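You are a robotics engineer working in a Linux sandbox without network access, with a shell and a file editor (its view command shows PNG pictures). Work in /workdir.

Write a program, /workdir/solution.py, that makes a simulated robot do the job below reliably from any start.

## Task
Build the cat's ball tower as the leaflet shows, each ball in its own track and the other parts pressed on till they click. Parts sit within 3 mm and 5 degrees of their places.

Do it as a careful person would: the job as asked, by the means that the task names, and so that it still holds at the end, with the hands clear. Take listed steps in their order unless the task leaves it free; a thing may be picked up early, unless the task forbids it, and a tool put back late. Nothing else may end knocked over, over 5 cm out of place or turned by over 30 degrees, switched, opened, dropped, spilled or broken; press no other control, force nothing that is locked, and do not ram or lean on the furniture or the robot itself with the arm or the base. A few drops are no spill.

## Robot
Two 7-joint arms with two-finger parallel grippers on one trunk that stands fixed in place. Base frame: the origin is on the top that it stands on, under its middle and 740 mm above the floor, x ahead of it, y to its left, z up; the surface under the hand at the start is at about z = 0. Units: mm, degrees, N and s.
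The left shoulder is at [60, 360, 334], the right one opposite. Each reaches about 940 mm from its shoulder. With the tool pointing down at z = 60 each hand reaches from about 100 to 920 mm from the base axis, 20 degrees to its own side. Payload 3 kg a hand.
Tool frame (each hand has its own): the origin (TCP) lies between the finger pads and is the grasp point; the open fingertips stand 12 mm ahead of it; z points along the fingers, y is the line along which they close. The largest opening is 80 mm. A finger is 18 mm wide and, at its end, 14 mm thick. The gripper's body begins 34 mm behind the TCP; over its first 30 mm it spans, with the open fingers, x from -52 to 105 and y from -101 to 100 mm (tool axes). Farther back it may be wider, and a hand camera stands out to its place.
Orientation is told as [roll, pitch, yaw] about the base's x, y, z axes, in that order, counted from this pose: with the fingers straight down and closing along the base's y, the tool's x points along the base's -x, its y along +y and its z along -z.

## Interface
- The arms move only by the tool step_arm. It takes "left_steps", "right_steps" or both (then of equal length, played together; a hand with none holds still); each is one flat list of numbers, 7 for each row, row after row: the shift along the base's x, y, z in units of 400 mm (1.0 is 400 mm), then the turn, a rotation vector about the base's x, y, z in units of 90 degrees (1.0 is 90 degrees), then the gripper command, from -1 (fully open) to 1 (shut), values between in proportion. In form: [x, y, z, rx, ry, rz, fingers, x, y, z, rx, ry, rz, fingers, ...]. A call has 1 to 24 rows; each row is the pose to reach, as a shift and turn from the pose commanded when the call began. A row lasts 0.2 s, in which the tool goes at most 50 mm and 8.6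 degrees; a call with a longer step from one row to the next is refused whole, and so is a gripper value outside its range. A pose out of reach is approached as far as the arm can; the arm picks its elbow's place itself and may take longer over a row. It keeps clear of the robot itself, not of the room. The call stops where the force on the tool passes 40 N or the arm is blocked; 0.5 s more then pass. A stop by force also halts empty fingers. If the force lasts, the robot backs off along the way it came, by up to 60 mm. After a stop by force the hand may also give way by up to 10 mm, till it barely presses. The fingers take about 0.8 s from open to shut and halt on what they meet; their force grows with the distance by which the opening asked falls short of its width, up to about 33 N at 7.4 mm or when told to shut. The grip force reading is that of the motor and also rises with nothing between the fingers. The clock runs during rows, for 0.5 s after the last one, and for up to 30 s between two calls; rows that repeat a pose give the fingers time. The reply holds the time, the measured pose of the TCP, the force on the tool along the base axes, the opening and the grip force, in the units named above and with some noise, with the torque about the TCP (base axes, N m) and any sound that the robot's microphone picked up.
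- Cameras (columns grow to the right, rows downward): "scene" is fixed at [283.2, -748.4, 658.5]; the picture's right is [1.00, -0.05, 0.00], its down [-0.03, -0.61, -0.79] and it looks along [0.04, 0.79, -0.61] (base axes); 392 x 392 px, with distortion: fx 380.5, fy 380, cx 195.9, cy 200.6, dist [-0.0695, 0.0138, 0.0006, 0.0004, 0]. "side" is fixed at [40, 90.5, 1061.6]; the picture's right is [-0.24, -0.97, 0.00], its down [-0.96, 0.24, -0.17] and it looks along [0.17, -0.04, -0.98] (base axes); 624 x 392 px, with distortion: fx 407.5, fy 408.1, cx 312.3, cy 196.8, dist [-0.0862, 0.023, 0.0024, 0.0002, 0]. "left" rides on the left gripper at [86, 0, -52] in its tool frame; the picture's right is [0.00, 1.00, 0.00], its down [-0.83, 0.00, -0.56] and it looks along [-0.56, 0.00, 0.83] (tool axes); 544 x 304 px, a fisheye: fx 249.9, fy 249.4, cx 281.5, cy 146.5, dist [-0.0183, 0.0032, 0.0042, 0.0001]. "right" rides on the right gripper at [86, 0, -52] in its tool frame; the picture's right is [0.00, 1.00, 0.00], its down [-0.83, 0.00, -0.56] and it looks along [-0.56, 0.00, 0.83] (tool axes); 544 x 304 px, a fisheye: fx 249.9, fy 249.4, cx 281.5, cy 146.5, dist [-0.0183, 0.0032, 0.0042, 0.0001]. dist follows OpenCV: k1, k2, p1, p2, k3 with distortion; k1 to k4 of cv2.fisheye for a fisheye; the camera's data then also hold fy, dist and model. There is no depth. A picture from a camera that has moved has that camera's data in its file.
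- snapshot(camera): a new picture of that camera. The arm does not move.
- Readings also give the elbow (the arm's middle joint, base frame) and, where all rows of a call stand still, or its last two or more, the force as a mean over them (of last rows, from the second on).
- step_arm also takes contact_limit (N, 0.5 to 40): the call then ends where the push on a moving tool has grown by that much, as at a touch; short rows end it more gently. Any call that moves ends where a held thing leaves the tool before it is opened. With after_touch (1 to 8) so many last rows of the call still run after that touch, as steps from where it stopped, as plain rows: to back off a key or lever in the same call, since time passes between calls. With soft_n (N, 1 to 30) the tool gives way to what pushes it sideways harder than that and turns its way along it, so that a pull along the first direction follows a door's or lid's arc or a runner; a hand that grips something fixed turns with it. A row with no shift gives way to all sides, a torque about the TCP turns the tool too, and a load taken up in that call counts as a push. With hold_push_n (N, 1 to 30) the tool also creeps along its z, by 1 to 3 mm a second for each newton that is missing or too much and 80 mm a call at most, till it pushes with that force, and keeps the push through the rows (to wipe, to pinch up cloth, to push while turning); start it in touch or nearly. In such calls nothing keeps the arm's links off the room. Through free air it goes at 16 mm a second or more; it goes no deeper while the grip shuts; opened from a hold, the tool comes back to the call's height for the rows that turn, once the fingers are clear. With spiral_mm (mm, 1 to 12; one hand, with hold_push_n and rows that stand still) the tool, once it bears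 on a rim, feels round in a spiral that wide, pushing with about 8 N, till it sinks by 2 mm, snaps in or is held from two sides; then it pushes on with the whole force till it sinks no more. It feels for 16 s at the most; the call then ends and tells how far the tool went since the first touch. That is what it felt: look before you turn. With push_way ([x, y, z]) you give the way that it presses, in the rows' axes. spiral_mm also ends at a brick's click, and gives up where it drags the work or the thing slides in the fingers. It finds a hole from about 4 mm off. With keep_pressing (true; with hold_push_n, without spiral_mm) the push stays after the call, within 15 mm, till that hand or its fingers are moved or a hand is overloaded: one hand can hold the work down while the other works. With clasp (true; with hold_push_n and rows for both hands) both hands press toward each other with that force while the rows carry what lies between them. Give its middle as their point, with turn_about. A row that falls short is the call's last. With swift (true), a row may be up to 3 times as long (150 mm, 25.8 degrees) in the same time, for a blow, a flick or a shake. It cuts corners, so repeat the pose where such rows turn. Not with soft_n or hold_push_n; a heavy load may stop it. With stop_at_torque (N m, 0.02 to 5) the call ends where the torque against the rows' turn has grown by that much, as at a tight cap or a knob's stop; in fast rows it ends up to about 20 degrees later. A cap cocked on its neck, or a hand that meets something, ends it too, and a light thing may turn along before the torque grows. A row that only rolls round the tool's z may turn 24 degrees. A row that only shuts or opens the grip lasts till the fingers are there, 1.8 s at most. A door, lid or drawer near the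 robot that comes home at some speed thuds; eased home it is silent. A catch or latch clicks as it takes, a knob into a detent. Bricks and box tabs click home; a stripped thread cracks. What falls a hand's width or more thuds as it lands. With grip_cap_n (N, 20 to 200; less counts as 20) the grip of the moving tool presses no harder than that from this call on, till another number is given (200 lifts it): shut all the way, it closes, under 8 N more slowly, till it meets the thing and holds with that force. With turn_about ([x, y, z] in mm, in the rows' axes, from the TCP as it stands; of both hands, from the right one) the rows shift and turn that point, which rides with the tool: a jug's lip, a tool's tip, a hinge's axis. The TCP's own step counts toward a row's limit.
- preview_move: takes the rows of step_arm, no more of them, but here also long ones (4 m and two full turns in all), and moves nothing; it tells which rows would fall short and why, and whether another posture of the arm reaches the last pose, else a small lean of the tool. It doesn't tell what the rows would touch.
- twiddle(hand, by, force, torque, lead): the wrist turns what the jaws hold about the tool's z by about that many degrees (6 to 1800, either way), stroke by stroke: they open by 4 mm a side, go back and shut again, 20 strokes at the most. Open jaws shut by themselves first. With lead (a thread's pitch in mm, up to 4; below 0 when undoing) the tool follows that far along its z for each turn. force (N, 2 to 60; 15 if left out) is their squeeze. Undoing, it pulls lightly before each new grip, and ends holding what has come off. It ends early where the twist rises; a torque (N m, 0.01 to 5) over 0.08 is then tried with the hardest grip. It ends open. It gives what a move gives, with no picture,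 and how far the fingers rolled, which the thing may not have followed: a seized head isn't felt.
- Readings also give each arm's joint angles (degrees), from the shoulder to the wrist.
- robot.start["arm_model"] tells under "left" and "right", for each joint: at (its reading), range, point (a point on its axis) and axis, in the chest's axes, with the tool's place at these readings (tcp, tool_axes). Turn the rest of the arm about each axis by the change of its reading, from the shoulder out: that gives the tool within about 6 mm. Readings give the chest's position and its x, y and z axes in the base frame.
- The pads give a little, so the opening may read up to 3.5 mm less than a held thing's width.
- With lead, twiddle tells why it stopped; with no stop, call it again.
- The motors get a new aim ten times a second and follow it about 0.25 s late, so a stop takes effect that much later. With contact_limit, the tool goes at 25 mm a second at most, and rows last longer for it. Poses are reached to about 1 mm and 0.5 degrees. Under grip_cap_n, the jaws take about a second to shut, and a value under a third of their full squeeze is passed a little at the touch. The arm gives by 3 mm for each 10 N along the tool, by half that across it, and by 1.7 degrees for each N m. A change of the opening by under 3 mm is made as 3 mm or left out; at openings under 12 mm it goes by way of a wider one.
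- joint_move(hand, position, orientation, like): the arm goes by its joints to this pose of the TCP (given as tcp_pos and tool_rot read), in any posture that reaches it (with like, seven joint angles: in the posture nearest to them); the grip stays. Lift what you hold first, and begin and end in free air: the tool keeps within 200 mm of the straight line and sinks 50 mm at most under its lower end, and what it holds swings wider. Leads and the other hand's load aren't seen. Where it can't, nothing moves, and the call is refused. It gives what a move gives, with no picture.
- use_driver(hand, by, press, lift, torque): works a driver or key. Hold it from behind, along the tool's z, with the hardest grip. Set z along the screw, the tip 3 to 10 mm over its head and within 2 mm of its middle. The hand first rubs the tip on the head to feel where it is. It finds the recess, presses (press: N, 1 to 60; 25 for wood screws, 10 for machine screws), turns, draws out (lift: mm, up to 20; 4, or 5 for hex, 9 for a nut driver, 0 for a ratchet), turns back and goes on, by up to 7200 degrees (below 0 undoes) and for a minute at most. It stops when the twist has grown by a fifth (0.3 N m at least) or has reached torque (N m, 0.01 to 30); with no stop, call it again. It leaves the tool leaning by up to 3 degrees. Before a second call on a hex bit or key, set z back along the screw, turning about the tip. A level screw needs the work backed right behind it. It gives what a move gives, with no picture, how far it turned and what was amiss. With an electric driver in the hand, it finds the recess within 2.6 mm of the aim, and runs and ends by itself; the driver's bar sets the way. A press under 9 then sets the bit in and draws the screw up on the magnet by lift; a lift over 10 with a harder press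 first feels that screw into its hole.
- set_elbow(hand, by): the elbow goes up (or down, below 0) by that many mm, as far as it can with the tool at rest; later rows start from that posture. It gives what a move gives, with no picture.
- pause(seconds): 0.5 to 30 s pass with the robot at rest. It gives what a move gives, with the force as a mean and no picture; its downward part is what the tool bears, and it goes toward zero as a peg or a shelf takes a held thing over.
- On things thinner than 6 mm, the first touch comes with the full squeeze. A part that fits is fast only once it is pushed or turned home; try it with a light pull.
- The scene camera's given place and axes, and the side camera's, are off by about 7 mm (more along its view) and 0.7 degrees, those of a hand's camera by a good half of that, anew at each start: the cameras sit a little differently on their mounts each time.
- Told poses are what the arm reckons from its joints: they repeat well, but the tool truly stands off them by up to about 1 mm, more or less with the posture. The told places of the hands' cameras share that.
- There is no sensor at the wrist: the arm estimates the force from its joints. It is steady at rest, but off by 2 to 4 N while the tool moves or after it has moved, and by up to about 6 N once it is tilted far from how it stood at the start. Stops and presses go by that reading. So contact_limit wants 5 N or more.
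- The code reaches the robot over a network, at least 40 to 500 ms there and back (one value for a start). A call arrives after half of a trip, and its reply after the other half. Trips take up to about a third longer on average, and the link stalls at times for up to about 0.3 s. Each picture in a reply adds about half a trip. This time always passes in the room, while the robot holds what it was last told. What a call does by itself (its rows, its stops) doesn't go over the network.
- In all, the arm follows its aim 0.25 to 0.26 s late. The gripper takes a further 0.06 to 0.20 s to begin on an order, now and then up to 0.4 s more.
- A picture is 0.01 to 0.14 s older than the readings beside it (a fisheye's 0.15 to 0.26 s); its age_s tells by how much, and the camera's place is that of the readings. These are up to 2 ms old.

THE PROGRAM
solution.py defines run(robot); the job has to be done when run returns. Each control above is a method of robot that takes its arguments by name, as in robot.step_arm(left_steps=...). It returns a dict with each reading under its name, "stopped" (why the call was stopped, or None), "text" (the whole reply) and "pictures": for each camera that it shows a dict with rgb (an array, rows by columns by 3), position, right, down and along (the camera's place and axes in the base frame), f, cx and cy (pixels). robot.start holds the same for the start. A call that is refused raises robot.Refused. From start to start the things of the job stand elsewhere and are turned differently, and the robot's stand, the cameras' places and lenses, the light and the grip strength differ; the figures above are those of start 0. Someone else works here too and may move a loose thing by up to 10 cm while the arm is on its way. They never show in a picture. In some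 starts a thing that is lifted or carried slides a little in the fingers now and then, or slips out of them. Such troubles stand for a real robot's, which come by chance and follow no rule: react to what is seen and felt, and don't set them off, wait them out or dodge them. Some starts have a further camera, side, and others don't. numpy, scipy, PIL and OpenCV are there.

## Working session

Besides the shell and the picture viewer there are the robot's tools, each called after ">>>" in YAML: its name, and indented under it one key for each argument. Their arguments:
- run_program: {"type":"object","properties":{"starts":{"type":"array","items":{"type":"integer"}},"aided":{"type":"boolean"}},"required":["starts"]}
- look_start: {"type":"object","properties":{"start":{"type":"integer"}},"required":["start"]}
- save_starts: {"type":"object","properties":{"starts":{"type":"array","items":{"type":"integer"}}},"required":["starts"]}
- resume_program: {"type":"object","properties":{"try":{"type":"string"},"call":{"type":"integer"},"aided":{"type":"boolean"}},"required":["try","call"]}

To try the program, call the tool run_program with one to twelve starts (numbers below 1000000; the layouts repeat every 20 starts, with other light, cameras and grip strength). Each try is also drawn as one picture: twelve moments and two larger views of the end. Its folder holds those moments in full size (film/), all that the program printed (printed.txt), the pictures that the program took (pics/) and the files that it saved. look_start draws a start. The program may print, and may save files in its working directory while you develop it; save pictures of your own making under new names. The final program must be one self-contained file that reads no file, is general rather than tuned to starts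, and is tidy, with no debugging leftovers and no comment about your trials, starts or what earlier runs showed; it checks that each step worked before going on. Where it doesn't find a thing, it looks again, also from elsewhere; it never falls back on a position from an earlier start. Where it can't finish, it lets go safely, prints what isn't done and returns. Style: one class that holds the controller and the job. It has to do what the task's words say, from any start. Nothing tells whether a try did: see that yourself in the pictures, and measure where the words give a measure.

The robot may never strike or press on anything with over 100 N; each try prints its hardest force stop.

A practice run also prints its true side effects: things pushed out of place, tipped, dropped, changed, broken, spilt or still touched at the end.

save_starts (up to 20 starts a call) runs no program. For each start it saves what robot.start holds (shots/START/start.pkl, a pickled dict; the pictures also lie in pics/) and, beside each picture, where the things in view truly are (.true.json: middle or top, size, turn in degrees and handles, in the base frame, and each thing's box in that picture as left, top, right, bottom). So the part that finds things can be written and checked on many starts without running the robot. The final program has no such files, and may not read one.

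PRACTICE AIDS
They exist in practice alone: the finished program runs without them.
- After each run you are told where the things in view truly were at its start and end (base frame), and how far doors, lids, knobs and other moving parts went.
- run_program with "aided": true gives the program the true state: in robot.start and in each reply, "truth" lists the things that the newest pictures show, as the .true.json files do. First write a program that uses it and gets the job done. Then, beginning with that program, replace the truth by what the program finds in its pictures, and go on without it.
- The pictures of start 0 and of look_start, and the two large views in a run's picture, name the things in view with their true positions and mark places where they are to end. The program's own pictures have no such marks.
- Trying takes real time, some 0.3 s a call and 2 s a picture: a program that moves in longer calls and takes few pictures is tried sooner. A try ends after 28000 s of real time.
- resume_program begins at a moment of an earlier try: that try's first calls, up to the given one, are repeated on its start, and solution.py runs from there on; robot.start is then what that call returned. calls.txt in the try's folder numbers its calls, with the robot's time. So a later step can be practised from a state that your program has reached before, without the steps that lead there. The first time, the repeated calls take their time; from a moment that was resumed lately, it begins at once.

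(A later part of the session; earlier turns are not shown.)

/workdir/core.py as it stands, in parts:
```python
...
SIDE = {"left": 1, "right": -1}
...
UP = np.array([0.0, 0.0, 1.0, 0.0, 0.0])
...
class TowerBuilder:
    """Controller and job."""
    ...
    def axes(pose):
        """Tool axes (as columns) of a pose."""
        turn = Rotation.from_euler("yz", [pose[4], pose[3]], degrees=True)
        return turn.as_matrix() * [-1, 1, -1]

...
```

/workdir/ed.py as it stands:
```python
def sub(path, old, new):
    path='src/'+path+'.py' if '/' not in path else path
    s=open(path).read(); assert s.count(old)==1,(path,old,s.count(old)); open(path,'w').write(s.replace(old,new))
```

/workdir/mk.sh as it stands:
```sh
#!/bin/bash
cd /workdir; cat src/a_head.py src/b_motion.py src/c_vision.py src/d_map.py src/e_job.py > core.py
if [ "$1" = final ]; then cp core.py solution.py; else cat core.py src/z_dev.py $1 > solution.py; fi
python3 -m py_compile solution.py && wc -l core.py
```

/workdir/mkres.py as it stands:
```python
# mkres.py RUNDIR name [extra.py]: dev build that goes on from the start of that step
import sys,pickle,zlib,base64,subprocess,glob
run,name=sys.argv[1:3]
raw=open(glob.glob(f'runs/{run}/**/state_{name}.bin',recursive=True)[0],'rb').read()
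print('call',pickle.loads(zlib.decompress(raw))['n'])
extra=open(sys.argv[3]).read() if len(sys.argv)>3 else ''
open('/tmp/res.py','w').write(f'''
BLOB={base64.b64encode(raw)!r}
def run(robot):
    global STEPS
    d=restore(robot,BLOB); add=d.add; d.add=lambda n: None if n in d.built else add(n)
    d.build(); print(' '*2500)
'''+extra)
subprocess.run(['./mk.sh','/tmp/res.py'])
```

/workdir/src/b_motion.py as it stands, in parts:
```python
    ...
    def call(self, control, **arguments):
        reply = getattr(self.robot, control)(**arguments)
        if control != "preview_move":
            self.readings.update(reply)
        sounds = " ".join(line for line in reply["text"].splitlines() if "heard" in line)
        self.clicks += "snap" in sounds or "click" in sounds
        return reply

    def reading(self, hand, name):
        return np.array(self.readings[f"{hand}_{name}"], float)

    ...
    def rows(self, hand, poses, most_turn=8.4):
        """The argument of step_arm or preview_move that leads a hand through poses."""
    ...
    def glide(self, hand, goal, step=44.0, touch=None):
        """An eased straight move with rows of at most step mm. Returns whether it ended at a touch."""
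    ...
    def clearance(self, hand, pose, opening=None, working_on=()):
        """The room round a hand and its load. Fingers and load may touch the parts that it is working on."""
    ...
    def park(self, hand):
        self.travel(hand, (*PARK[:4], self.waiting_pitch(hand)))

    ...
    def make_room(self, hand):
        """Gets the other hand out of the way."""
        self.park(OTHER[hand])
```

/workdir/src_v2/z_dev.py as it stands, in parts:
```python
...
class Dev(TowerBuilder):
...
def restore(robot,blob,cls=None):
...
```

View /workdir/runs/054_start159/film.png

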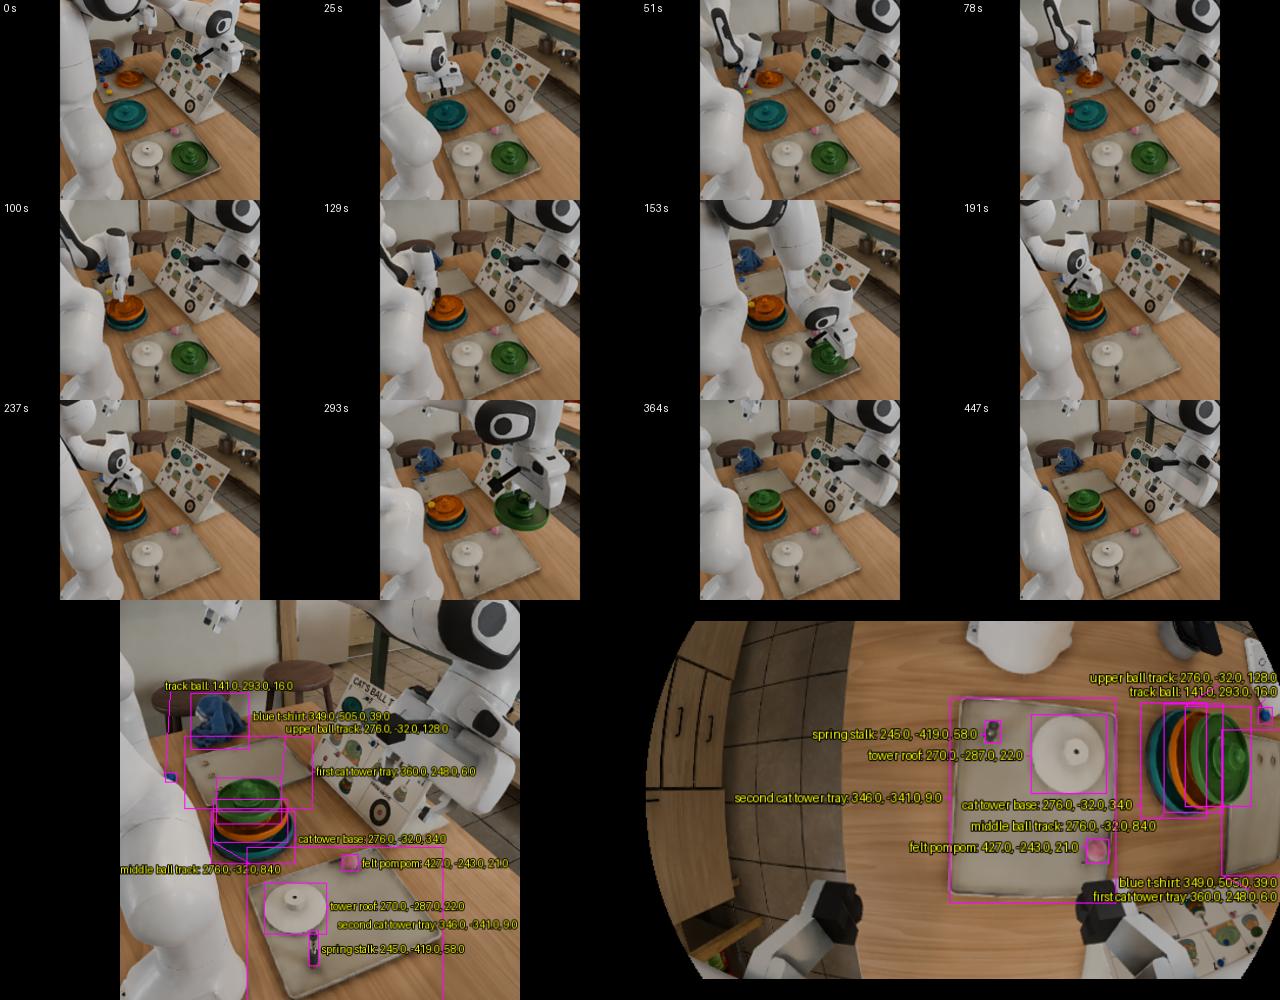

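```bash
cd /workdir && cat > /tmp/probe.py <<'EOF'

def run(robot):
    d=restore(robot,BLOB); d.load=None
    for h in SIDE: d.attitude[h]=d.reading(h,'tool_rot')[[2,1]]; d.opening[h]=80.
    place=np.array([141.,293,16,0,0]); d.at['blue']=place
    for hand in ('left','right'):
        d.make_room(hand); d.park(hand); d.opening[hand]=52.
        for pitch in (-40,-20,0,20,40,50,60,70):
            out=[]
            for yaw in range(-180,180,15):
                pose=np.r_[place[:3],yaw,pitch]; pose[:3]+=d.axes(pose)@[min(pitch/10,4.5),0,-7]
                room=d.clearance(hand,pose,52,('blue',))
                if room>2:
                    t=d.call('preview_move',**d.rows(hand,[pose+150*UP,pose+60*UP,pose],360))['text']
                    out.append(f"{yaw}:{room:.0f}{'X' if 'short' in t else '+'}")
                    last=t
            print(hand,pitch,*out)
        print(last[:700])
EOF
python3 mkres.py 054_start159 blue /tmp/probe.py
```

```text
1315 core.py
call 222
```

>>> resume_program:
  try: "054_start159"
  call: 246
  aided: true

```text
start 159: the program crashed; ended at 359 s after 2 calls; force stops 0; side effects: none; picture: runs/055_start159/film.png
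truly, at the start (base frame, mm): cat tower base middle [276.0, -32.0, 34.0], turned -164.0 degrees; track ball middle [255.0, 258.0, 22.0], turned -90.0 degrees; track ball middle [255.0, 183.0, 22.0], turned -90.0 degrees; track ball middle [255.0, 333.0, 22.0], turned -90.0 degrees; middle ball track middle [410.0, 269.0, 32.0], turned -90.0 degrees; upper ball track middle [411.0, -386.0, 32.0], turned -94.0 degrees; tower roof middle [270.0, -287.0, 22.0], turned -94.0 degrees; spring stalk middle [245.0, -419.0, 58.0], turned -94.0 degrees; felt pompom middle [427.0, -243.0, 21.0], turned 99.0 degrees; cat tower leaflet middle [642.0, -24.0, 133.0], turned -89.0 degrees; first cat tower tray middle [360.0, 249.0, 6.0], turned -90.0 degrees; second cat tower tray middle [346.0, -341.0, 9.0], turned -94.0 degrees
truly, at the end (base frame, mm): cat tower base middle [276.0, -32.0, 34.0], turned -165.0 degrees; track ball middle [209.0, 8.0, 33.0], turned -92.0 degrees; track ball middle [219.0, 1.0, 77.0], turned -91.0 degrees; track ball middle [141.0, 293.0, 16.0], turned -89.0 degrees; middle ball track middle [276.0, -32.0, 84.0], turned -121.0 degrees; upper ball track middle [276.0, -32.0, 128.0], turned -69.0 degrees; tower roof middle [270.0, -287.0, 22.0], turned -94.0 degrees; spring stalk middle [245.0, -419.0, 58.0], turned -94.0 degrees; felt pompom middle [427.0, -243.0, 21.0], turned 99.0 degrees; blue t-shirt middle [349.0, 505.0, 39.0], its own corners (two of the hem, then the upper outer ends) [[353.0, 428.0, 7.0], [322.0, 511.0, 2.0], [449.0, 525.0, 1.0], [277.0, 449.0, 3.0]], the middle of its top edge [424.0, 566.0, 7.0], 15% lying open; second cat tower tray middle [346.0, -341.0, 9.0], turned -94.0 degrees; first cat tower tray middle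 [360.0, 248.0, 6.0], turned -90.0 degrees
left -40
left -20
left 0
left 20
left 40
left 50
left 60
left 70
Traceback (most recent call last):
  File "solution.py", line 1410, in run
    print(last[:700])
          ^^^^
UnboundLocalError: cannot access local variable 'last' where it is not associated with a value
```

```bash
cd /workdir && sed -n '/add pompom/,/INJECT/p' runs/054_start152/printed.txt | cut -c1-200 | head -14; grep -h "hold pompom\|hold red\|hold yellow\|hold blue" runs/054_start15[125]/printed.txt | grep pose | awk '{print $3,$5,$6,$7,$8}' | head -30 | tr '\n' ';'; ls runs/054_start152/pics | grep right.png | tail -9 | tr '\n' ' '
```

```text
== [205] t=383.4 add pompom
    [210] fit pompom r1 [ 362.84 -227.43   19.37    0.      0.  ] 1.00 err [-0.16 -0.43 -0.63] tilt 0
    [212] fit pompom r2 [ 362.72 -227.59   19.66    0.     -0.  ] 0.93 err [-0.28 -0.59 -0.34] tilt 0
adding the pompom part: the hand met something beside the pompom part
== [216] t=406.0 add pompom
    [220] fit pompom r1 [ 362.76 -227.82   18.91   -0.     -0.  ] 1.00 err [-0.24 -0.82 -1.09] tilt 0
    [222] fit pompom r2 [ 362.75 -227.9    18.69    0.     -0.  ] 0.98 err [-0.25 -0.9  -1.31] tilt 0
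   [227] t=426.7 step_arm ['stopped in row 1 (right hand): the held thing left the tool; the commanded pose is now the measured one']
  [227] hold pompom off [ 0.08 -0.    3.41] axis [ 0.  0. -1.] w 33.0 pose [ 363.1 -227.8   22.1  -60.     0. ]
    [232] fit pompom r1 [252.84 -35.82 321.63  -0.27   0.07] 0.76 err [ 0.84  0.19 -1.37] tilt 0
  [232] hold pompom off [-0.79 -0.34  3.47] axis [ 0.  0. -1.] w 33.0 pose [252.  -35.9 325.1  30.    0. ]
    [232] fit roof r1 [251.8  -35.74 143.96  -0.    -0.01] 1.00 err [-0.21 -0.74 -0.04] tilt 0
  [233] INJECT drop pompom [253.14 -35.4  289.73  -0.19   0.12]
== [235] t=441.8 add pompom
red [-4.58 -0. 3.56] axis;red [-4.36 0.77 2.91] axis;yellow [-2.46 0. 10.85] axis;yellow [-2.59 0.8 10.95] axis;blue [-4.38 0. 2.93] axis;blue [-4.02 0.99 2.45] axis;pompom [-0.07 0. 3.74] axis;pompom [-0.85 -0.25 4.17] axis;pompom [-1.61 0.02 4.97] axis;red [-4.04 -0. 3.9 ];red [-7.82 0.44 3.67] axis;yellow [-3.07 0. 3.67] axis;yellow [-2.88 0.47 3.87] axis;blue [-4.41 0. 7. ];blue [-7.17 0.47 3.93] axis;pompom [ 0.08 -0. 3.41];pompom [-0.79 -0.34 3.47] axis;red [-1.32 -0. 10.54] axis;red [-1.35 0.6 10.48] axis;yellow [-1.11 0. 3.67] axis;yellow [-0.77 0.05 4.19] axis;blue [-3.36 0. 2.91] axis;blue [-2.34 0.52 2.37] axis;blue [-4.53 0.31 20.42] axis;pompom [0.25 0. 2.95] axis;pompom [-0.38 0.26 3.71] axis;222_right.png 231_right.png 243_right.png 248_right.png 251_right.png 259_right.png 262_right.png 272_right.png 278_right.png 
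```

```bash
cd /workdir && sed -n 209,218p runs/054_start152/calls.txt | tr '\n' ';'; python3 -c "
from PIL import Image
m=Image.new('RGB',(1088,304))
for i,f in enumerate(('251','262')): m.paste(Image.open(f'runs/054_start152/pics/{f}_right.png'),(544*i,0))
m.save('/tmp/mp.png')"; cat > solution.py <<'EOF'
def run(robot):
    s=robot.start
    print([l[:200] for l in s['text'].split('\n') if not l.startswith(('left','chest','truth'))])
EOF
```

```text
209 392.4 s step_arm;210 392.8 s snapshot;211 395.5 s step_arm;212 395.8 s snapshot;213 397.6 s step_arm;214 400.1 s step_arm;215 402.1 s step_arm;216 406.0 s step_arm;217 408.8 s step_arm;218 409.4 s preview_move;
```

View /tmp/mp.png

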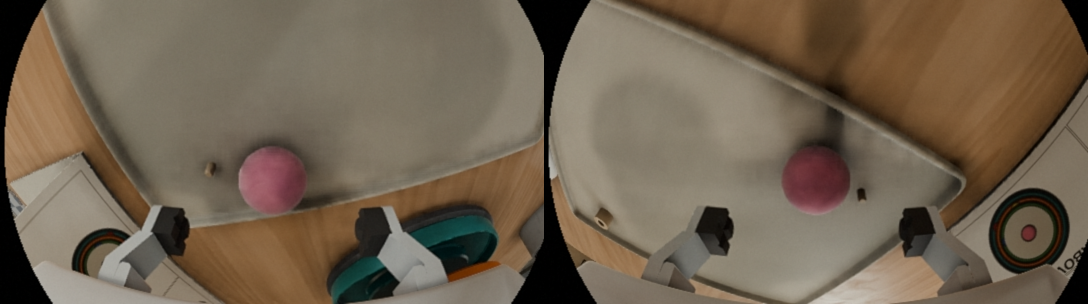

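>>> resume_program:
  try: "054_start152"
  call: 215
  aided: true

```text
start 152: the program ran to its end; ended at 402 s after 0 calls; force stops 0; side effects: none; picture: runs/056_start152/film.png
truly, at the start (base frame, mm): cat tower base middle [252.0, -35.0, 34.0], turned -165.0 degrees; track ball middle [206.0, 272.0, 22.0], turned -91.0 degrees; track ball middle [204.0, 197.0, 22.0], turned -91.0 degrees; track ball middle [207.0, 347.0, 22.0], turned -91.0 degrees; middle ball track middle [361.0, 279.0, 32.0], turned -91.0 degrees; upper ball track middle [366.0, -362.0, 32.0], turned -90.0 degrees; tower roof middle [218.0, -274.0, 22.0], turned -90.0 degrees; spring stalk middle [203.0, -407.0, 58.0], turned -90.0 degrees; felt pompom middle [363.0, -227.0, 21.0], turned 117.0 degrees; cat tower leaflet middle [595.0, -60.0, 133.0], turned -90.0 degrees; first cat tower tray middle [311.0, 260.0, 6.0], turned -91.0 degrees; second cat tower tray middle [298.0, -322.0, 9.0], turned -90.0 degrees
truly, at the end (base frame, mm): cat tower base middle [252.0, -35.0, 34.0], turned -165.0 degrees; track ball middle [183.0, 3.0, 33.0], turned -140.0 degrees; track ball middle [187.0, -19.0, 77.0], turned -71.0 degrees; track ball middle [205.0, -9.0, 121.0], turned -89.0 degrees; middle ball track middle [252.0, -35.0, 84.0], turned -106.0 degrees; upper ball track middle [252.0, -35.0, 128.0], turned -62.0 degrees; tower roof middle [252.0, -35.0, 162.0], turned -77.0 degrees; spring stalk middle [252.0, -35.0, 220.0], turned -45.0 degrees; felt pompom middle [363.0, -227.0, 21.0], turned 117.0 degrees; second cat tower tray middle [298.0, -322.0, 9.0], turned -90.0 degrees; cat tower leaflet middle [595.0, -60.0, 133.0], turned -90.0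 degrees; blue t-shirt middle [299.0, 506.0, 39.0], its own corners (two of the hem, then the upper outer ends) [[303.0, 428.0, 7.0], [272.0, 511.0, 2.0], [398.0, 525.0, 1.0], [227.0, 449.0, 3.0]], the middle of its top edge [374.0, 566.0, 7.0], 15% lying open; first cat tower tray middle [311.0, 260.0, 6.0], turned -91.0 degrees
['t: 402.1', 'right_tcp_pos: [362.3, -227.6, 25.1]', 'right_tool_rot: [-0.3, 0.3, 74.6]', 'right_force: [-1.2, -0.3, 1.1]', 'right_ft_torque: [0.12, -0.23, -0.03]', 'right_grip_width: 47.6', 'right_finger_force: 0.1', 'right_joint angles: [16.1, 15.9, -0.5, 163.5, -32.6, 0.6, -26.3]', 'right_elbow: [219.1, -314.9, 614.8]', "right joints allow a turn about the tool's z of: [220.0, -210.0]", "stopped in row 6 (right hand): the force on the tool changed by as much as was asked; the commanded pose now lies on the row's line, as far along as the tool got"]
```

```bash
cd /workdir && ./mk.sh final && cp solution.py final_v3.py && rm -rf src_v3 && cp -r src src_v3 && awk 'length>120' solution.py | wc -l && diff final_v2.py solution.py | grep -c '^[<>]' && grep -n "open(\|pickle\|truth" solution.py | head
```

```text
1315 core.py
0
49
```

>>> run_program:
  starts: [70,71,72,73,74,75,76,77,78,79]
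  aided: false

```text
start 70: the program ran to its end; ended at 374 s after 247 calls; force stops 0; side effects: none; picture: runs/057_start70/film.png
truly, at the start (base frame, mm): cat tower base middle [324.0, -37.0, 34.0], turned 12.0 degrees; track ball middle [236.0, 280.0, 22.0], turned -89.0 degrees; track ball middle [237.0, 205.0, 22.0], turned -89.0 degrees; track ball middle [236.0, 355.0, 22.0], turned -89.0 degrees; middle ball track middle [391.0, 292.0, 32.0], turned -89.0 degrees; upper ball track middle [422.0, -365.0, 32.0], turned -85.0 degrees; tower roof middle [267.0, -290.0, 22.0], turned -85.0 degrees; spring stalk middle [264.0, -424.0, 58.0], turned -85.0 degrees; felt pompom middle [425.0, -220.0, 21.0], turned 126.0 degrees; cat tower leaflet middle [635.0, -40.0, 133.0], turned -90.0 degrees; second cat tower tray middle [351.0, -331.0, 9.0], turned -85.0 degrees; first cat tower tray middle [342.0, 271.0, 6.0], turned -89.0 degrees; blue t-shirt middle [349.0, 506.0, 39.0], its own corners (two of the hem, then the upper outer ends) [[353.0, 428.0, 7.0], [322.0, 511.0, 2.0], [448.0, 525.0, 1.0], [277.0, 449.0, 3.0]], the middle of its top edge [424.0, 566.0, 7.0], 15% lying open
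truly, at the end (base frame, mm): cat tower base middle [324.0, -36.0, 34.0], turned 11.0 degrees; track ball middle [257.0, 3.0, 33.0], turned -79.0 degrees; track ball middle [267.0, -3.0, 77.0], turned -105.0 degrees; track ball middle [278.0, -9.0, 121.0], turned -68.0 degrees; middle ball track middle [324.0, -36.0, 84.0], turned -119.0 degrees; upper ball track middle [324.0, -36.0, 128.0], turned -55.0 degrees; tower roof middle [324.0, -36.0, 162.0], turned -70.0 degrees; spring stalk middle [324.0, -36.0, 220.0], turned -40.0 degrees; felt pompom middle [324.0, -36.0, 277.0], turned 66.0 degrees; blue t-shirt middle [349.0, 506.0, 39.0], its own corners (two of the hem, then the upper outer ends) [[353.0, 428.0, 7.0], [322.0, 511.0, 2.0], [448.0, 525.0, 1.0], [277.0, 449.0, 3.0]], the middle of its top edge [424.0, 566.0, 7.0], 15% lying open; second cat tower tray middle [351.0, -331.0, 9.0], turned -85.0 degrees; first cat tower tray middle [342.0, 271.0, 6.0], turned -89.0 degrees
The tower is built.

start 71: the program ran to its end; ended at 410 s after 248 calls; force stops 0; side effects: none; picture: runs/057_start71/film.png
truly, at the start (base frame, mm): cat tower base middle [345.0, 14.0, 34.0], turned 91.0 degrees; track ball middle [228.0, 304.0, 22.0], turned -86.0 degrees; track ball middle [234.0, 229.0, 22.0], turned -86.0 degrees; track ball middle [223.0, 379.0, 22.0], turned -86.0 degrees; middle ball track middle [382.0, 325.0, 32.0], turned -86.0 degrees; upper ball track middle [408.0, -332.0, 32.0], turned -92.0 degrees; tower roof middle [262.0, -239.0, 22.0], turned -92.0 degrees; spring stalk middle [243.0, -372.0, 58.0], turned -92.0 degrees; felt pompom middle [379.0, -209.0, 21.0], turned -73.0 degrees; cat tower leaflet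 middle [635.0, -73.0, 133.0], turned -91.0 degrees; second cat tower tray middle [341.0, -290.0, 9.0], turned -92.0 degrees; first cat tower tray middle [334.0, 302.0, 6.0], turned -86.0 degrees; blue t-shirt middle [349.0, 555.0, 39.0], its own corners (two of the hem, then the upper outer ends) [[353.0, 478.0, 7.0], [322.0, 561.0, 2.0], [449.0, 575.0, 1.0], [277.0, 499.0, 3.0]], the middle of its top edge [424.0, 616.0, 7.0], 15% lying open
truly, at the end (base frame, mm): cat tower base middle [343.0, 15.0, 34.0], turned 92.0 degrees; track ball middle [276.0, 53.0, 33.0], turned -76.0 degrees; track ball middle [288.0, 47.0, 77.0], turned -102.0 degrees; track ball middle [298.0, 41.0, 121.0], turned -93.0 degrees; middle ball track middle [343.0, 15.0, 84.0], turned -115.0 degrees; upper ball track middle [343.0, 15.0, 128.0], turned -61.0 degrees; tower roof middle [343.0, 15.0, 162.0], turned -77.0 degrees; spring stalk middle [343.0, 15.0, 220.0], turned -65.0 degrees; felt pompom middle [343.0, 15.0, 277.0], turned -43.0 degrees; blue t-shirt middle [349.0, 555.0, 39.0], its own corners (two of the hem, then the upper outer ends) [[353.0, 478.0, 7.0], [322.0, 561.0, 2.0], [449.0, 575.0, 1.0], [277.0, 499.0, 3.0]], the middle of its top edge [424.0, 616.0, 7.0], 15% lying open; first cat tower tray middle [334.0, 302.0, 6.0], turned -86.0 degrees; second cat tower tray middle [341.0, -290.0, 9.0], turned -92.0 degrees
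The tower is built.

start 72: the program ran to its end; ended at 470 s after 262 calls; force stops 0; side effects: none; picture: runs/057_start72/film.png
truly, at the start (base frame, mm): cat tower base middle [252.0, -35.0, 34.0], turned -165.0 degrees; track ball middle [206.0, 272.0, 22.0], turned -91.0 degrees; track ball middle [204.0, 197.0, 22.0], turned -91.0 degrees; track ball middle [207.0, 347.0, 22.0], turned -91.0 degrees; middle ball track middle [361.0, 279.0, 32.0], turned -91.0 degrees; upper ball track middle [366.0, -363.0, 32.0], turned -90.0 degrees; tower roof middle [218.0, -274.0, 22.0], turned -90.0 degrees; spring stalk middle [203.0, -407.0, 58.0], turned -90.0 degrees; felt pompom middle [363.0, -228.0, 21.0], turned 117.0 degrees; cat tower leaflet middle [595.0, -60.0, 133.0], turned -90.0 degrees; second cat tower tray middle [298.0, -322.0, 9.0], turned -90.0 degrees
truly, at the end (base frame, mm): cat tower base middle [251.0, -34.0, 34.0], turned -165.0 degrees; track ball middle [184.0, 4.0, 33.0], turned -82.0 degrees; track ball middle [195.0, -2.0, 77.0], turned -94.0 degrees; track ball middle [205.0, -8.0, 121.0], turned -87.0 degrees; middle ball track middle [251.0, -34.0, 84.0], turned -105.0 degrees; upper ball track middle [251.0, -34.0, 128.0], turned -60.0 degrees; tower roof middle [251.0, -34.0, 162.0], turned -76.0 degrees; spring stalk middle [251.0, -34.0, 220.0], turned -46.0 degrees; felt pompom middle [251.0, -34.0, 277.0], turned 87.0 degrees; blue t-shirt middle [299.0, 505.0, 39.0], its own corners (two of the hem, then the upper outer ends) [[303.0, 428.0, 7.0], [272.0, 511.0, 2.0], [399.0, 525.0, 1.0], [227.0, 449.0, 3.0]], the middle of its top edge [374.0, 566.0, 7.0], 15% lying open; second cat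 tower tray middle [298.0, -322.0, 9.0], turned -90.0 degrees; first cat tower tray middle [311.0, 260.0, 6.0], turned -91.0 degrees
adding the orange part: the orange part has moved
adding the orange part: the orange part has moved
The tower is built.

start 73: the program ran to its end; ended at 476 s after 253 calls; force stops 0; side effects: none; picture: runs/057_start73/film.png
truly, at the start (base frame, mm): cat tower base middle [315.0, -35.0, 34.0], turned -72.0 degrees; track ball middle [289.0, 268.0, 22.0], turned -88.0 degrees; track ball middle [291.0, 193.0, 22.0], turned -88.0 degrees; track ball middle [287.0, 343.0, 22.0], turned -88.0 degrees; middle ball track middle [444.0, 282.0, 32.0], turned -88.0 degrees; upper ball track middle [453.0, -421.0, 32.0], turned -97.0 degrees; tower roof middle [317.0, -315.0, 22.0], turned -97.0 degrees; spring stalk middle [286.0, -446.0, 58.0], turned -97.0 degrees; felt pompom middle [498.0, 76.0, 17.0], turned 108.0 degrees; cat tower leaflet middle [692.0, -37.0, 133.0], turned -90.0 degrees; blue t-shirt middle [399.0, 505.0, 39.0], its own corners (two of the hem, then the upper outer ends) [[403.0, 428.0, 7.0], [372.0, 511.0, 2.0], [499.0, 525.0, 1.0], [327.0, 449.0, 3.0]], the middle of its top edge [474.0, 566.0, 7.0], 15% lying open; first cat tower tray middle [394.0, 261.0, 6.0], turned -88.0 degrees
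truly, at the end (base frame, mm): cat tower base middle [315.0, -34.0, 34.0], turned -72.0 degrees; track ball middle [247.0, 4.0, 33.0], turned -118.0 degrees; track ball middle [258.0, -2.0, 77.0], turned -103.0 degrees; track ball middle [268.0, -11.0, 121.0], turned -147.0 degrees; middle ball track middle [315.0, -34.0, 84.0], turned -118.0 degrees; upper ball track middle [315.0, -34.0, 128.0], turned -67.0 degrees; tower roof middle [315.0, -34.0, 162.0], turned -67.0 degrees; spring stalk middle [315.0, -34.0, 220.0], turned -52.0 degrees; felt pompom middle [315.0, -34.0, 277.0], turned 123.0 degrees; blue t-shirt middle [399.0, 505.0, 39.0], its own corners (two of the hem, then the upper outer ends) [[403.0, 428.0, 7.0], [372.0, 511.0, 2.0], [499.0, 525.0, 1.0], [327.0, 449.0, 3.0]], the middle of its top edge [474.0, 566.0, 7.0], 15% lying open; second cat tower tray middle [390.0, -373.0, 9.0], turned -97.0 degrees; first cat tower tray middle [395.0, 261.0, 6.0], turned -88.0 degrees
The tower is built.

start 74: the program ran to its end; ended at 410 s after 246 calls; force stops 0; side effects: none; picture: runs/057_start74/film.png
truly, at the start (base frame, mm): cat tower base middle [315.0, -90.0, 34.0], turned -7.0 degrees; track ball middle [230.0, 227.0, 22.0], turned -90.0 degrees; track ball middle [229.0, 152.0, 22.0], turned -90.0 degrees; track ball middle [230.0, 302.0, 22.0], turned -90.0 degrees; middle ball track middle [385.0, 236.0, 32.0], turned -90.0 degrees; upper ball track middle [414.0, -402.0, 32.0], turned -88.0 degrees; tower roof middle [263.0, -320.0, 22.0], turned -88.0 degrees; spring stalk middle [253.0, -453.0, 58.0], turned -88.0 degrees; felt pompom middle [383.0, -249.0, 21.0], turned 151.0 degrees; cat tower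 leaflet middle [636.0, -72.0, 133.0], turned -87.0 degrees; second cat tower tray middle [345.0, -365.0, 9.0], turned -88.0 degrees; first cat tower tray middle [335.0, 217.0, 6.0], turned -90.0 degrees
truly, at the end (base frame, mm): cat tower base middle [315.0, -90.0, 34.0], turned -7.0 degrees; track ball middle [247.0, -51.0, 33.0], turned -80.0 degrees; track ball middle [257.0, -57.0, 77.0], turned -90.0 degrees; track ball middle [268.0, -63.0, 121.0], turned -109.0 degrees; middle ball track middle [315.0, -90.0, 84.0], turned -106.0 degrees; upper ball track middle [315.0, -90.0, 128.0], turned -57.0 degrees; tower roof middle [315.0, -90.0, 162.0], turned -58.0 degrees; spring stalk middle [315.0, -90.0, 220.0], turned -43.0 degrees; felt pompom middle [315.0, -90.0, 277.0], turned -94.0 degrees; blue t-shirt middle [349.0, 456.0, 39.0], its own corners (two of the hem, then the upper outer ends) [[353.0, 378.0, 7.0], [322.0, 461.0, 2.0], [448.0, 475.0, 1.0], [277.0, 399.0, 3.0]], the middle of its top edge [424.0, 516.0, 7.0], 15% lying open; second cat tower tray middle [345.0, -365.0, 9.0], turned -88.0 degrees; first cat tower tray middle [335.0, 217.0, 6.0], turned -90.0 degrees
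The tower is built.

start 75: the program ran to its end; ended at 516 s after 262 calls; force stops 0; side effects: none; picture: runs/057_start75/film.png
truly, at the start (base frame, mm): cat tower base middle [376.0, -14.0, 34.0], turned -98.0 degrees; track ball middle [281.0, 271.0, 22.0], turned -83.0 degrees; track ball middle [290.0, 196.0, 22.0], turned -83.0 degrees; track ball middle [272.0, 345.0, 22.0], turned -83.0 degrees; middle ball track middle [434.0, 299.0, 32.0], turned -83.0 degrees; upper ball track middle [464.0, -332.0, 32.0], turned -89.0 degrees; tower roof middle [315.0, -245.0, 22.0], turned -89.0 degrees; spring stalk middle [301.0, -378.0, 58.0], turned -89.0 degrees; felt pompom middle [431.0, -193.0, 21.0], turned 12.0 degrees; cat tower leaflet middle [688.0, -67.0, 133.0], turned -89.0 degrees; first cat tower tray middle [387.0, 273.0, 6.0], turned -83.0 degrees; second cat tower tray middle [395.0, -293.0, 9.0], turned -89.0 degrees; blue t-shirt middle [399.0, 556.0, 39.0], its own corners (two of the hem, then the upper outer ends) [[403.0, 478.0, 7.0], [372.0, 561.0, 2.0], [498.0, 575.0, 1.0], [327.0, 499.0, 3.0]], the middle of its top edge [474.0, 616.0, 7.0], 15% lying open
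truly, at the end (base frame, mm): cat tower base middle [376.0, -14.0, 34.0], turned -98.0 degrees; track ball middle [309.0, 25.0, 33.0], turned -85.0 degrees; track ball middle [319.0, 18.0, 77.0], turned -98.0 degrees; track ball middle [330.0, 13.0, 121.0], turned -115.0 degrees; middle ball track middle [376.0, -14.0, 84.0], turned -113.0 degrees; upper ball track middle [376.0, -14.0, 128.0], turned -60.0 degrees; tower roof middle [376.0, -14.0, 162.0], turned -77.0 degrees; spring stalk middle [376.0, -14.0, 220.0], turned -52.0 degrees; felt pompom middle [376.0, -14.0, 277.0], turned -33.0 degrees; blue t-shirt middle [399.0, 556.0, 39.0], its own corners (two of the hem, then the upper outer ends) [[403.0, 478.0, 7.0], [372.0, 561.0, 2.0], [498.0, 575.0, 1.0], [327.0, 499.0, 3.0]], the middle of its top edge [474.0, 616.0, 7.0], 15% lying open; second cat tower tray middle [395.0, -292.0, 9.0], turned -89.0 degrees; first cat tower tray middle [387.0, 273.0, 6.0], turned -83.0 degrees
adding the green part: the green part has moved
adding the green part: the green part has moved
The tower is built.

start 76: the program ran to its end; ended at 405 s after 269 calls; force stops 0; side effects: none; picture: runs/057_start76/film.png
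truly, at the start (base frame, mm): cat tower base middle [365.0, -30.0, 34.0], turned -92.0 degrees; track ball middle [279.0, 270.0, 22.0], turned -90.0 degrees; track ball middle [280.0, 195.0, 22.0], turned -90.0 degrees; track ball middle [279.0, 345.0, 22.0], turned -90.0 degrees; middle ball track middle [434.0, 281.0, 32.0], turned -90.0 degrees; upper ball track middle [461.0, -400.0, 32.0], turned -85.0 degrees; tower roof middle [306.0, -326.0, 22.0], turned -85.0 degrees; spring stalk middle [303.0, -460.0, 58.0], turned -85.0 degrees; felt pompom middle [519.0, -38.0, 17.0], turned -99.0 degrees; cat tower leaflet middle [672.0, 32.0, 133.0], turned -94.0 degrees; first cat tower tray middle [384.0, 261.0, 6.0], turned -90.0 degrees; second cat tower tray middle [390.0, -367.0, 9.0], turned -85.0 degrees; blue t-shirt middle [399.0, 505.0, 39.0], its own corners (two of the hem, then the upper outer ends) [[403.0, 428.0, 7.0], [372.0, 511.0, 2.0], [499.0, 525.0, 1.0], [327.0, 449.0, 3.0]], the middle of its top edge [474.0, 566.0, 7.0], 15% lying open
truly, at the end (base frame, mm): cat tower base middle [364.0, -29.0, 34.0], turned -92.0 degrees; track ball middle [296.0, 9.0, 33.0], turned -120.0 degrees; track ball middle [308.0, 3.0, 77.0], turned -104.0 degrees; track ball middle [318.0, -4.0, 121.0], turned -84.0 degrees; middle ball track middle [364.0, -29.0, 84.0], turned -120.0 degrees; upper ball track middle [364.0, -29.0, 128.0], turned -55.0 degrees; tower roof middle [364.0, -29.0, 162.0], turned -54.0 degrees; spring stalk middle [364.0, -29.0, 220.0], turned -39.0 degrees; felt pompom middle [364.0, -29.0, 277.0], turned -131.0 degrees; blue t-shirt middle [399.0, 505.0, 39.0], its own corners (two of the hem, then the upper outer ends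) [[403.0, 428.0, 7.0], [372.0, 511.0, 2.0], [499.0, 525.0, 1.0], [327.0, 449.0, 3.0]], the middle of its top edge [474.0, 566.0, 7.0], 15% lying open; second cat tower tray middle [389.0, -361.0, 9.0], turned -84.0 degrees; first cat tower tray middle [385.0, 261.0, 6.0], turned -90.0 degrees
The tower is built.

start 77: the program ran to its end; ended at 408 s after 248 calls; force stops 0; side effects: none; picture: runs/057_start77/film.png
truly, at the start (base frame, mm): cat tower base middle [288.0, -42.0, 34.0], turned -62.0 degrees; track ball middle [250.0, 262.0, 22.0], turned -90.0 degrees; track ball middle [250.0, 187.0, 22.0], turned -90.0 degrees; track ball middle [251.0, 337.0, 22.0], turned -90.0 degrees; middle ball track middle [405.0, 271.0, 32.0], turned -90.0 degrees; upper ball track middle [407.0, -384.0, 32.0], turned -92.0 degrees; tower roof middle [262.0, -292.0, 22.0], turned -92.0 degrees; spring stalk middle [243.0, -425.0, 58.0], turned -92.0 degrees; felt pompom middle [489.0, -65.0, 17.0], turned 143.0 degrees; cat tower leaflet middle [634.0, -9.0, 133.0], turned -88.0 degrees; first cat tower tray middle [355.0, 252.0, 6.0], turned -90.0 degrees; second cat tower tray middle [341.0, -342.0, 9.0], turned -92.0 degrees; blue t-shirt middle [349.0, 506.0, 39.0], its own corners (two of the hem, then the upper outer ends) [[353.0, 428.0, 7.0], [322.0, 511.0, 2.0], [448.0, 525.0, 1.0], [277.0, 449.0, 3.0]], the middle of its top edge [424.0, 566.0, 7.0], 15% lying open
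truly, at the end (base frame, mm): cat tower base middle [286.0, -40.0, 34.0], turned -62.0 degrees; track ball middle [219.0, -2.0, 33.0], turned -79.0 degrees; track ball middle [230.0, -8.0, 77.0], turned -106.0 degrees; track ball middle [237.0, -14.0, 121.0], turned -140.0 degrees; middle ball track middle [286.0, -40.0, 84.0], turned -121.0 degrees; upper ball track middle [286.0, -40.0, 128.0], turned -61.0 degrees; tower roof middle [286.0, -40.0, 162.0], turned -76.0 degrees; spring stalk middle [286.0, -40.0, 220.0], turned -48.0 degrees; felt pompom middle [286.0, -40.0, 277.0], turned 158.0 degrees; blue t-shirt middle [349.0, 506.0, 39.0], its own corners (two of the hem, then the upper outer ends) [[353.0, 428.0, 7.0], [322.0, 511.0, 2.0], [448.0, 525.0, 1.0], [277.0, 449.0, 3.0]], the middle of its top edge [424.0, 566.0, 7.0], 15% lying open; second cat tower tray middle [341.0, -342.0, 9.0], turned -92.0 degrees; first cat tower tray middle [355.0, 252.0, 6.0], turned -90.0 degrees
The tower is built.

start 78: the program ran to its end; ended at 470 s after 301 calls; force stops 0; side effects: none; picture: runs/057_start78/film.png
truly, at the start (base frame, mm): cat tower base middle [316.0, -16.0, 34.0], turned -90.0 degrees; track ball middle [233.0, 253.0, 22.0], turned -90.0 degrees; track ball middle [233.0, 178.0, 22.0], turned -90.0 degrees; track ball middle [233.0, 328.0, 22.0], turned -90.0 degrees; middle ball track middle [388.0, 263.0, 32.0], turned -90.0 degrees; upper ball track middle [410.0, -374.0, 32.0], turned -91.0 degrees; tower roof middle [264.0, -283.0, 22.0], turned -91.0 degrees; spring stalk middle [246.0, -416.0, 58.0], turned -91.0 degrees; felt pompom middle [476.0, -183.0, 17.0], turned -101.0 degrees; cat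 tower leaflet middle [635.0, -80.0, 133.0], turned -91.0 degrees; second cat tower tray middle [343.0, -333.0, 9.0], turned -91.0 degrees; first cat tower tray middle [338.0, 243.0, 6.0], turned -90.0 degrees; blue t-shirt middle [349.0, 505.0, 39.0], its own corners (two of the hem, then the upper outer ends) [[353.0, 428.0, 7.0], [322.0, 511.0, 2.0], [449.0, 525.0, 1.0], [277.0, 449.0, 3.0]], the middle of its top edge [424.0, 566.0, 7.0], 15% lying open
truly, at the end (base frame, mm): cat tower base middle [316.0, -16.0, 34.0], turned -90.0 degrees; track ball middle [249.0, 22.0, 33.0], turned -80.0 degrees; track ball middle [260.0, 16.0, 77.0], turned -92.0 degrees; track ball middle [270.0, 11.0, 121.0], turned -96.0 degrees; middle ball track middle [316.0, -16.0, 84.0], turned -105.0 degrees; upper ball track middle [316.0, -16.0, 128.0], turned -61.0 degrees; tower roof middle [316.0, -16.0, 162.0], turned -77.0 degrees; spring stalk middle [316.0, -16.0, 220.0], turned -46.0 degrees; felt pompom middle [316.0, -16.0, 277.0], turned -147.0 degrees; blue t-shirt middle [349.0, 505.0, 39.0], its own corners (two of the hem, then the upper outer ends) [[353.0, 428.0, 7.0], [322.0, 511.0, 2.0], [449.0, 525.0, 1.0], [277.0, 449.0, 3.0]], the middle of its top edge [424.0, 566.0, 7.0], 15% lying open; second cat tower tray middle [343.0, -334.0, 9.0], turned -91.0 degrees; first cat tower tray middle [338.0, 243.0, 6.0], turned -90.0 degrees
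moving the pompom aside: the hand met something beside the pompom part
moving the pompom aside: there is no room to grip the pompom part
moving the pompom aside: the hand met something beside the pompom part
moving the pompom aside: there is no room to grip the pompom part
The tower is built.

start 79: the program ran to its end; ended at 446 s after 258 calls; force stops 0; side effects: none; picture: runs/057_start79/film.png
truly, at the start (base frame, mm): cat tower base middle [276.0, -32.0, 34.0], turned -164.0 degrees; track ball middle [255.0, 258.0, 22.0], turned -90.0 degrees; track ball middle [255.0, 183.0, 22.0], turned -90.0 degrees; track ball middle [255.0, 333.0, 22.0], turned -90.0 degrees; middle ball track middle [410.0, 269.0, 32.0], turned -90.0 degrees; upper ball track middle [411.0, -386.0, 32.0], turned -94.0 degrees; tower roof middle [270.0, -287.0, 22.0], turned -94.0 degrees; spring stalk middle [245.0, -419.0, 58.0], turned -94.0 degrees; felt pompom middle [427.0, -243.0, 21.0], turned 99.0 degrees; cat tower leaflet middle [642.0, -24.0, 133.0], turned -89.0 degrees; first cat tower tray middle [360.0, 249.0, 6.0], turned -90.0 degrees; second cat tower tray middle [346.0, -341.0, 9.0], turned -94.0 degrees; blue t-shirt middle [349.0, 505.0, 39.0], its own corners (two of the hem, then the upper outer ends) [[353.0, 428.0, 7.0], [322.0, 511.0, 2.0], [449.0, 525.0, 1.0], [277.0, 449.0, 3.0]], the middle of its top edge [424.0, 566.0, 7.0], 15% lying open
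truly, at the end (base frame, mm): cat tower base middle [276.0, -31.0, 34.0], turned -164.0 degrees; track ball middle [208.0, 8.0, 33.0], turned -79.0 degrees; track ball middle [219.0, 1.0, 77.0], turned -90.0 degrees; track ball middle [229.0, -4.0, 121.0], turned -81.0 degrees; middle ball track middle [276.0, -31.0, 84.0], turned -120.0 degrees; upper ball track middle [276.0, -31.0, 128.0], turned -64.0 degrees; tower roof middle [276.0, -31.0, 162.0], turned -79.0 degrees; spring stalk middle [276.0, -31.0, 220.0], turned -50.0 degrees; felt pompom middle [276.0, -31.0, 277.0], turned 114.0 degrees; blue t-shirt middle [349.0, 505.0, 39.0], its own corners (two of the hem, then the upper outer ends) [[353.0, 428.0, 7.0], [322.0, 511.0, 2.0], [449.0, 525.0, 1.0], [277.0, 449.0, 3.0]], the middle of its top edge [424.0, 566.0, 7.0], 15% lying open; second cat tower tray middle [346.0, -341.0, 9.0], turned -94.0 degrees; first cat tower tray middle [361.0, 249.0, 6.0], turned -90.0 degrees
adding the pompom part: the hand met something beside the pompom part
The tower is built.
```

```bash
cd /workdir && python3 - <<'EOF'
from ed import sub
sub('e_job','''            if self.pose(hand)[2] > grip[2] + 1.5:
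                self.avoid''','''            if self.pose(hand)[2] > self.at[name][2] + height + 1.5:
                self.avoid''')
EOF
cat > /tmp/gl.py <<'EOF'

def glide_log(d,h,goal,step=44.,touch=None):
    r=TowerBuilder.glide(d,h,goal,step,touch)
    if r and d.load is None: print(f'  [{d.n}] TOUCH goal',goal,'->',d.pose(h),d.reading(h,'force'))
    return r
Dev.glide=glide_log
EOF
./mk.sh /tmp/gl.py
```

```text
1315 core.py
```

>>> run_program:
  starts: [78,79]
  aided: true

```text
start 78: the program ran to its end; ended at 423 s after 273 calls; force stops 0; side effects: none; picture: runs/058_start78/film.png
truly, at the start (base frame, mm): cat tower base middle [316.0, -16.0, 34.0], turned -90.0 degrees; track ball middle [233.0, 253.0, 22.0], turned -90.0 degrees; track ball middle [233.0, 178.0, 22.0], turned -90.0 degrees; track ball middle [233.0, 328.0, 22.0], turned -90.0 degrees; middle ball track middle [388.0, 263.0, 32.0], turned -90.0 degrees; upper ball track middle [410.0, -374.0, 32.0], turned -91.0 degrees; tower roof middle [264.0, -283.0, 22.0], turned -91.0 degrees; spring stalk middle [246.0, -416.0, 58.0], turned -91.0 degrees; felt pompom middle [476.0, -183.0, 17.0], turned -101.0 degrees; cat tower leaflet middle [635.0, -80.0, 133.0], turned -91.0 degrees; second cat tower tray middle [343.0, -333.0, 9.0], turned -91.0 degrees; first cat tower tray middle [338.0, 243.0, 6.0], turned -90.0 degrees; blue t-shirt middle [349.0, 505.0, 39.0], its own corners (two of the hem, then the upper outer ends) [[353.0, 428.0, 7.0], [322.0, 511.0, 2.0], [449.0, 525.0, 1.0], [277.0, 449.0, 3.0]], the middle of its top edge [424.0, 566.0, 7.0], 15% lying open
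truly, at the end (base frame, mm): cat tower base middle [316.0, -16.0, 34.0], turned -89.0 degrees; track ball middle [248.0, 24.0, 33.0], turned -78.0 degrees; track ball middle [260.0, 17.0, 77.0], turned -91.0 degrees; track ball middle [269.0, 11.0, 121.0], turned -96.0 degrees; middle ball track middle [316.0, -16.0, 84.0], turned -105.0 degrees; upper ball track middle [316.0, -16.0, 128.0], turned -61.0 degrees; tower roof middle [316.0, -16.0, 162.0], turned -77.0 degrees; spring stalk middle [316.0, -16.0, 220.0], turned -48.0 degrees; felt pompom middle [316.0, -16.0, 277.0], turned -145.0 degrees; blue t-shirt middle [349.0, 505.0, 39.0], its own corners (two of the hem, then the upper outer ends) [[353.0, 428.0, 7.0], [322.0, 511.0, 2.0], [449.0, 525.0, 1.0], [277.0, 449.0, 3.0]], the middle of its top edge [424.0, 566.0, 7.0], 15% lying open; second cat tower tray middle [343.0, -333.0, 9.0], turned -91.0 degrees; first cat tower tray middle [338.0, 243.0, 6.0], turned -90.0 degrees

start 79: the program ran to its end; ended at 433 s after 247 calls; force stops 0; side effects: none; picture: runs/058_start79/film.png
truly, at the start (base frame, mm): cat tower base middle [276.0, -32.0, 34.0], turned -164.0 degrees; track ball middle [255.0, 258.0, 22.0], turned -90.0 degrees; track ball middle [255.0, 183.0, 22.0], turned -90.0 degrees; track ball middle [255.0, 333.0, 22.0], turned -90.0 degrees; middle ball track middle [410.0, 269.0, 32.0], turned -90.0 degrees; upper ball track middle [411.0, -386.0, 32.0], turned -94.0 degrees; tower roof middle [270.0, -287.0, 22.0], turned -94.0 degrees; spring stalk middle [245.0, -419.0, 58.0], turned -94.0 degrees; felt pompom middle [427.0, -243.0, 21.0], turned 99.0 degrees; cat tower leaflet middle [642.0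, -24.0, 133.0], turned -89.0 degrees; first cat tower tray middle [360.0, 249.0, 6.0], turned -90.0 degrees; second cat tower tray middle [346.0, -341.0, 9.0], turned -94.0 degrees; blue t-shirt middle [349.0, 505.0, 39.0], its own corners (two of the hem, then the upper outer ends) [[353.0, 428.0, 7.0], [322.0, 511.0, 2.0], [449.0, 525.0, 1.0], [277.0, 449.0, 3.0]], the middle of its top edge [424.0, 566.0, 7.0], 15% lying open
truly, at the end (base frame, mm): cat tower base middle [276.0, -31.0, 34.0], turned -164.0 degrees; track ball middle [208.0, 7.0, 33.0], turned -79.0 degrees; track ball middle [219.0, 2.0, 77.0], turned -90.0 degrees; track ball middle [231.0, -2.0, 121.0], turned -77.0 degrees; middle ball track middle [276.0, -31.0, 84.0], turned -120.0 degrees; upper ball track middle [276.0, -31.0, 128.0], turned -64.0 degrees; tower roof middle [276.0, -31.0, 162.0], turned -78.0 degrees; spring stalk middle [276.0, -31.0, 220.0], turned -49.0 degrees; felt pompom middle [276.0, -31.0, 277.0], turned 51.0 degrees; blue t-shirt middle [349.0, 505.0, 39.0], its own corners (two of the hem, then the upper outer ends) [[353.0, 428.0, 7.0], [322.0, 511.0, 2.0], [449.0, 525.0, 1.0], [277.0, 449.0, 3.0]], the middle of its top edge [424.0, 566.0, 7.0], 15% lying open; second cat tower tray middle [345.0, -342.0, 9.0], turned -94.0 degrees; first cat tower tray middle [360.0, 249.0, 6.0], turned -90.0 degrees
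```

```bash
cd /workdir && for s in 78 79; do echo "--- $s"; grep -E "TOUCH|hold pompom|set down|^adding|^moving|^reaching|gave up|tower is|Not on|No click|walled.*True" runs/058_start$s/printed.txt | cut -c1-170; done
```

```text
--- 78
  [47] walled orange True 3.0
  [60] hold pompom off [0.66 0.   8.34] axis [-0.   -0.01 -1.  ] w 33.6 pose [ 476.4 -183.1   24.6   15.     0. ]
  [66] hold pompom off [-0.75  0.99  9.87] axis [-0.   -0.01 -1.  ] w 33.4 pose [ 363.3 -233.7   54.1   15.    -0.2]
  [70] set down pompom [ 362.9  -234.09   15.44    0.61    0.06]
  [246] hold pompom off [ 0.27 -0.    3.09] axis [ 0. -0. -1.] w 32.9 pose [ 360.2 -235.    23.1   75.     0. ]
  [251] hold pompom off [-0.78  0.81  3.45] axis [ 0. -0. -1.] w 32.9 pose [317.1 -16.4 324.5  30.    0.2]
  [255] hold pompom off [-1.54  0.96  3.48] axis [ 0. -0. -1.] w 33.1 pose [315.4 -17.  285.9  30.    0.2]
  [263] TOUCH goal [316.65 -15.41 302.3   30.     0.  ] -> [316.9 -15.3 307.8  30.    0. ] [0.6 0.9 0.7]
The tower is built.
--- 79
  [221] hold pompom off [0.24 0.   4.11] axis [-0.   -0.01 -1.  ] w 32.9 pose [ 428.  -243.1   24.5   75.     0. ]
  [226] hold pompom off [-0.01 -0.7   4.78] axis [-0.   -0.01 -1.  ] w 32.9 pose [275.9 -31.9 325.2  30.   -0.1]
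  [230] hold pompom off [-0.3  -0.73  3.82] axis [-0.   -0.01 -1.  ] w 33.1 pose [275.5 -31.7 288.3  30.   -0.1]
  [238] TOUCH goal [276.96 -31.77 302.3   30.     0.  ] -> [277.3 -31.2 307.6  30.    0. ] [-0.4  0.4  0.6]
The tower is built.
```

```bash
cd /workdir; sed -n 47,110p runs/057_start78/calls.txt | awk '{printf "%s:%s ",$1,substr($4,1,4)}'; echo; ls runs/057_start78/pics | grep png | sed -n 14,27p | tr '\n' ' '; python3 -c "
from PIL import Image
import glob
fs=sorted(glob.glob('runs/057_start78/pics/*.png'))[14:23]
m=Image.new('RGB',(3*476,3*266))
for i,f in enumerate(fs): m.paste(Image.open(f).resize((476,266)),((i%3)*476,(i//3)*266))
m.save('/tmp/m78.png')"; python3 mkres.py 054_start152 pompom /tmp/gl.py
```

```text
47:snap 48:prev 49:step 50:step 51:prev 52:step 53:snap 54:step 55:snap 56:step 57:step 58:step 59:step 60:prev 61:step 62:prev 63:step 64:snap 65:step 66:prev 67:step 68:snap 69:step 70:snap 71:step 72:step 73:step 74:step 75:prev 76:step 77:prev 78:step 79:snap 80:step 81:prev 82:step 83:snap 84:step 85:snap 86:step 87:step 88:step 89:step 90:step 91:step 92:prev 93:step 94:step 95:step 96:snap 97:step 98:step 99:step 100:step 101:prev 102:step 103:step 104:prev 105:step 106:snap 107:step 108:snap 109:step 110:step 
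060_left.png 067_right.png 070_right.png 082_right.png 087_right.png 089_right.png 101_right.png 106_right.png 108_right.png 121_right.png 133_left.png 135_left.png 145_left.png 146_right.png 1315 core.py
call 205
```

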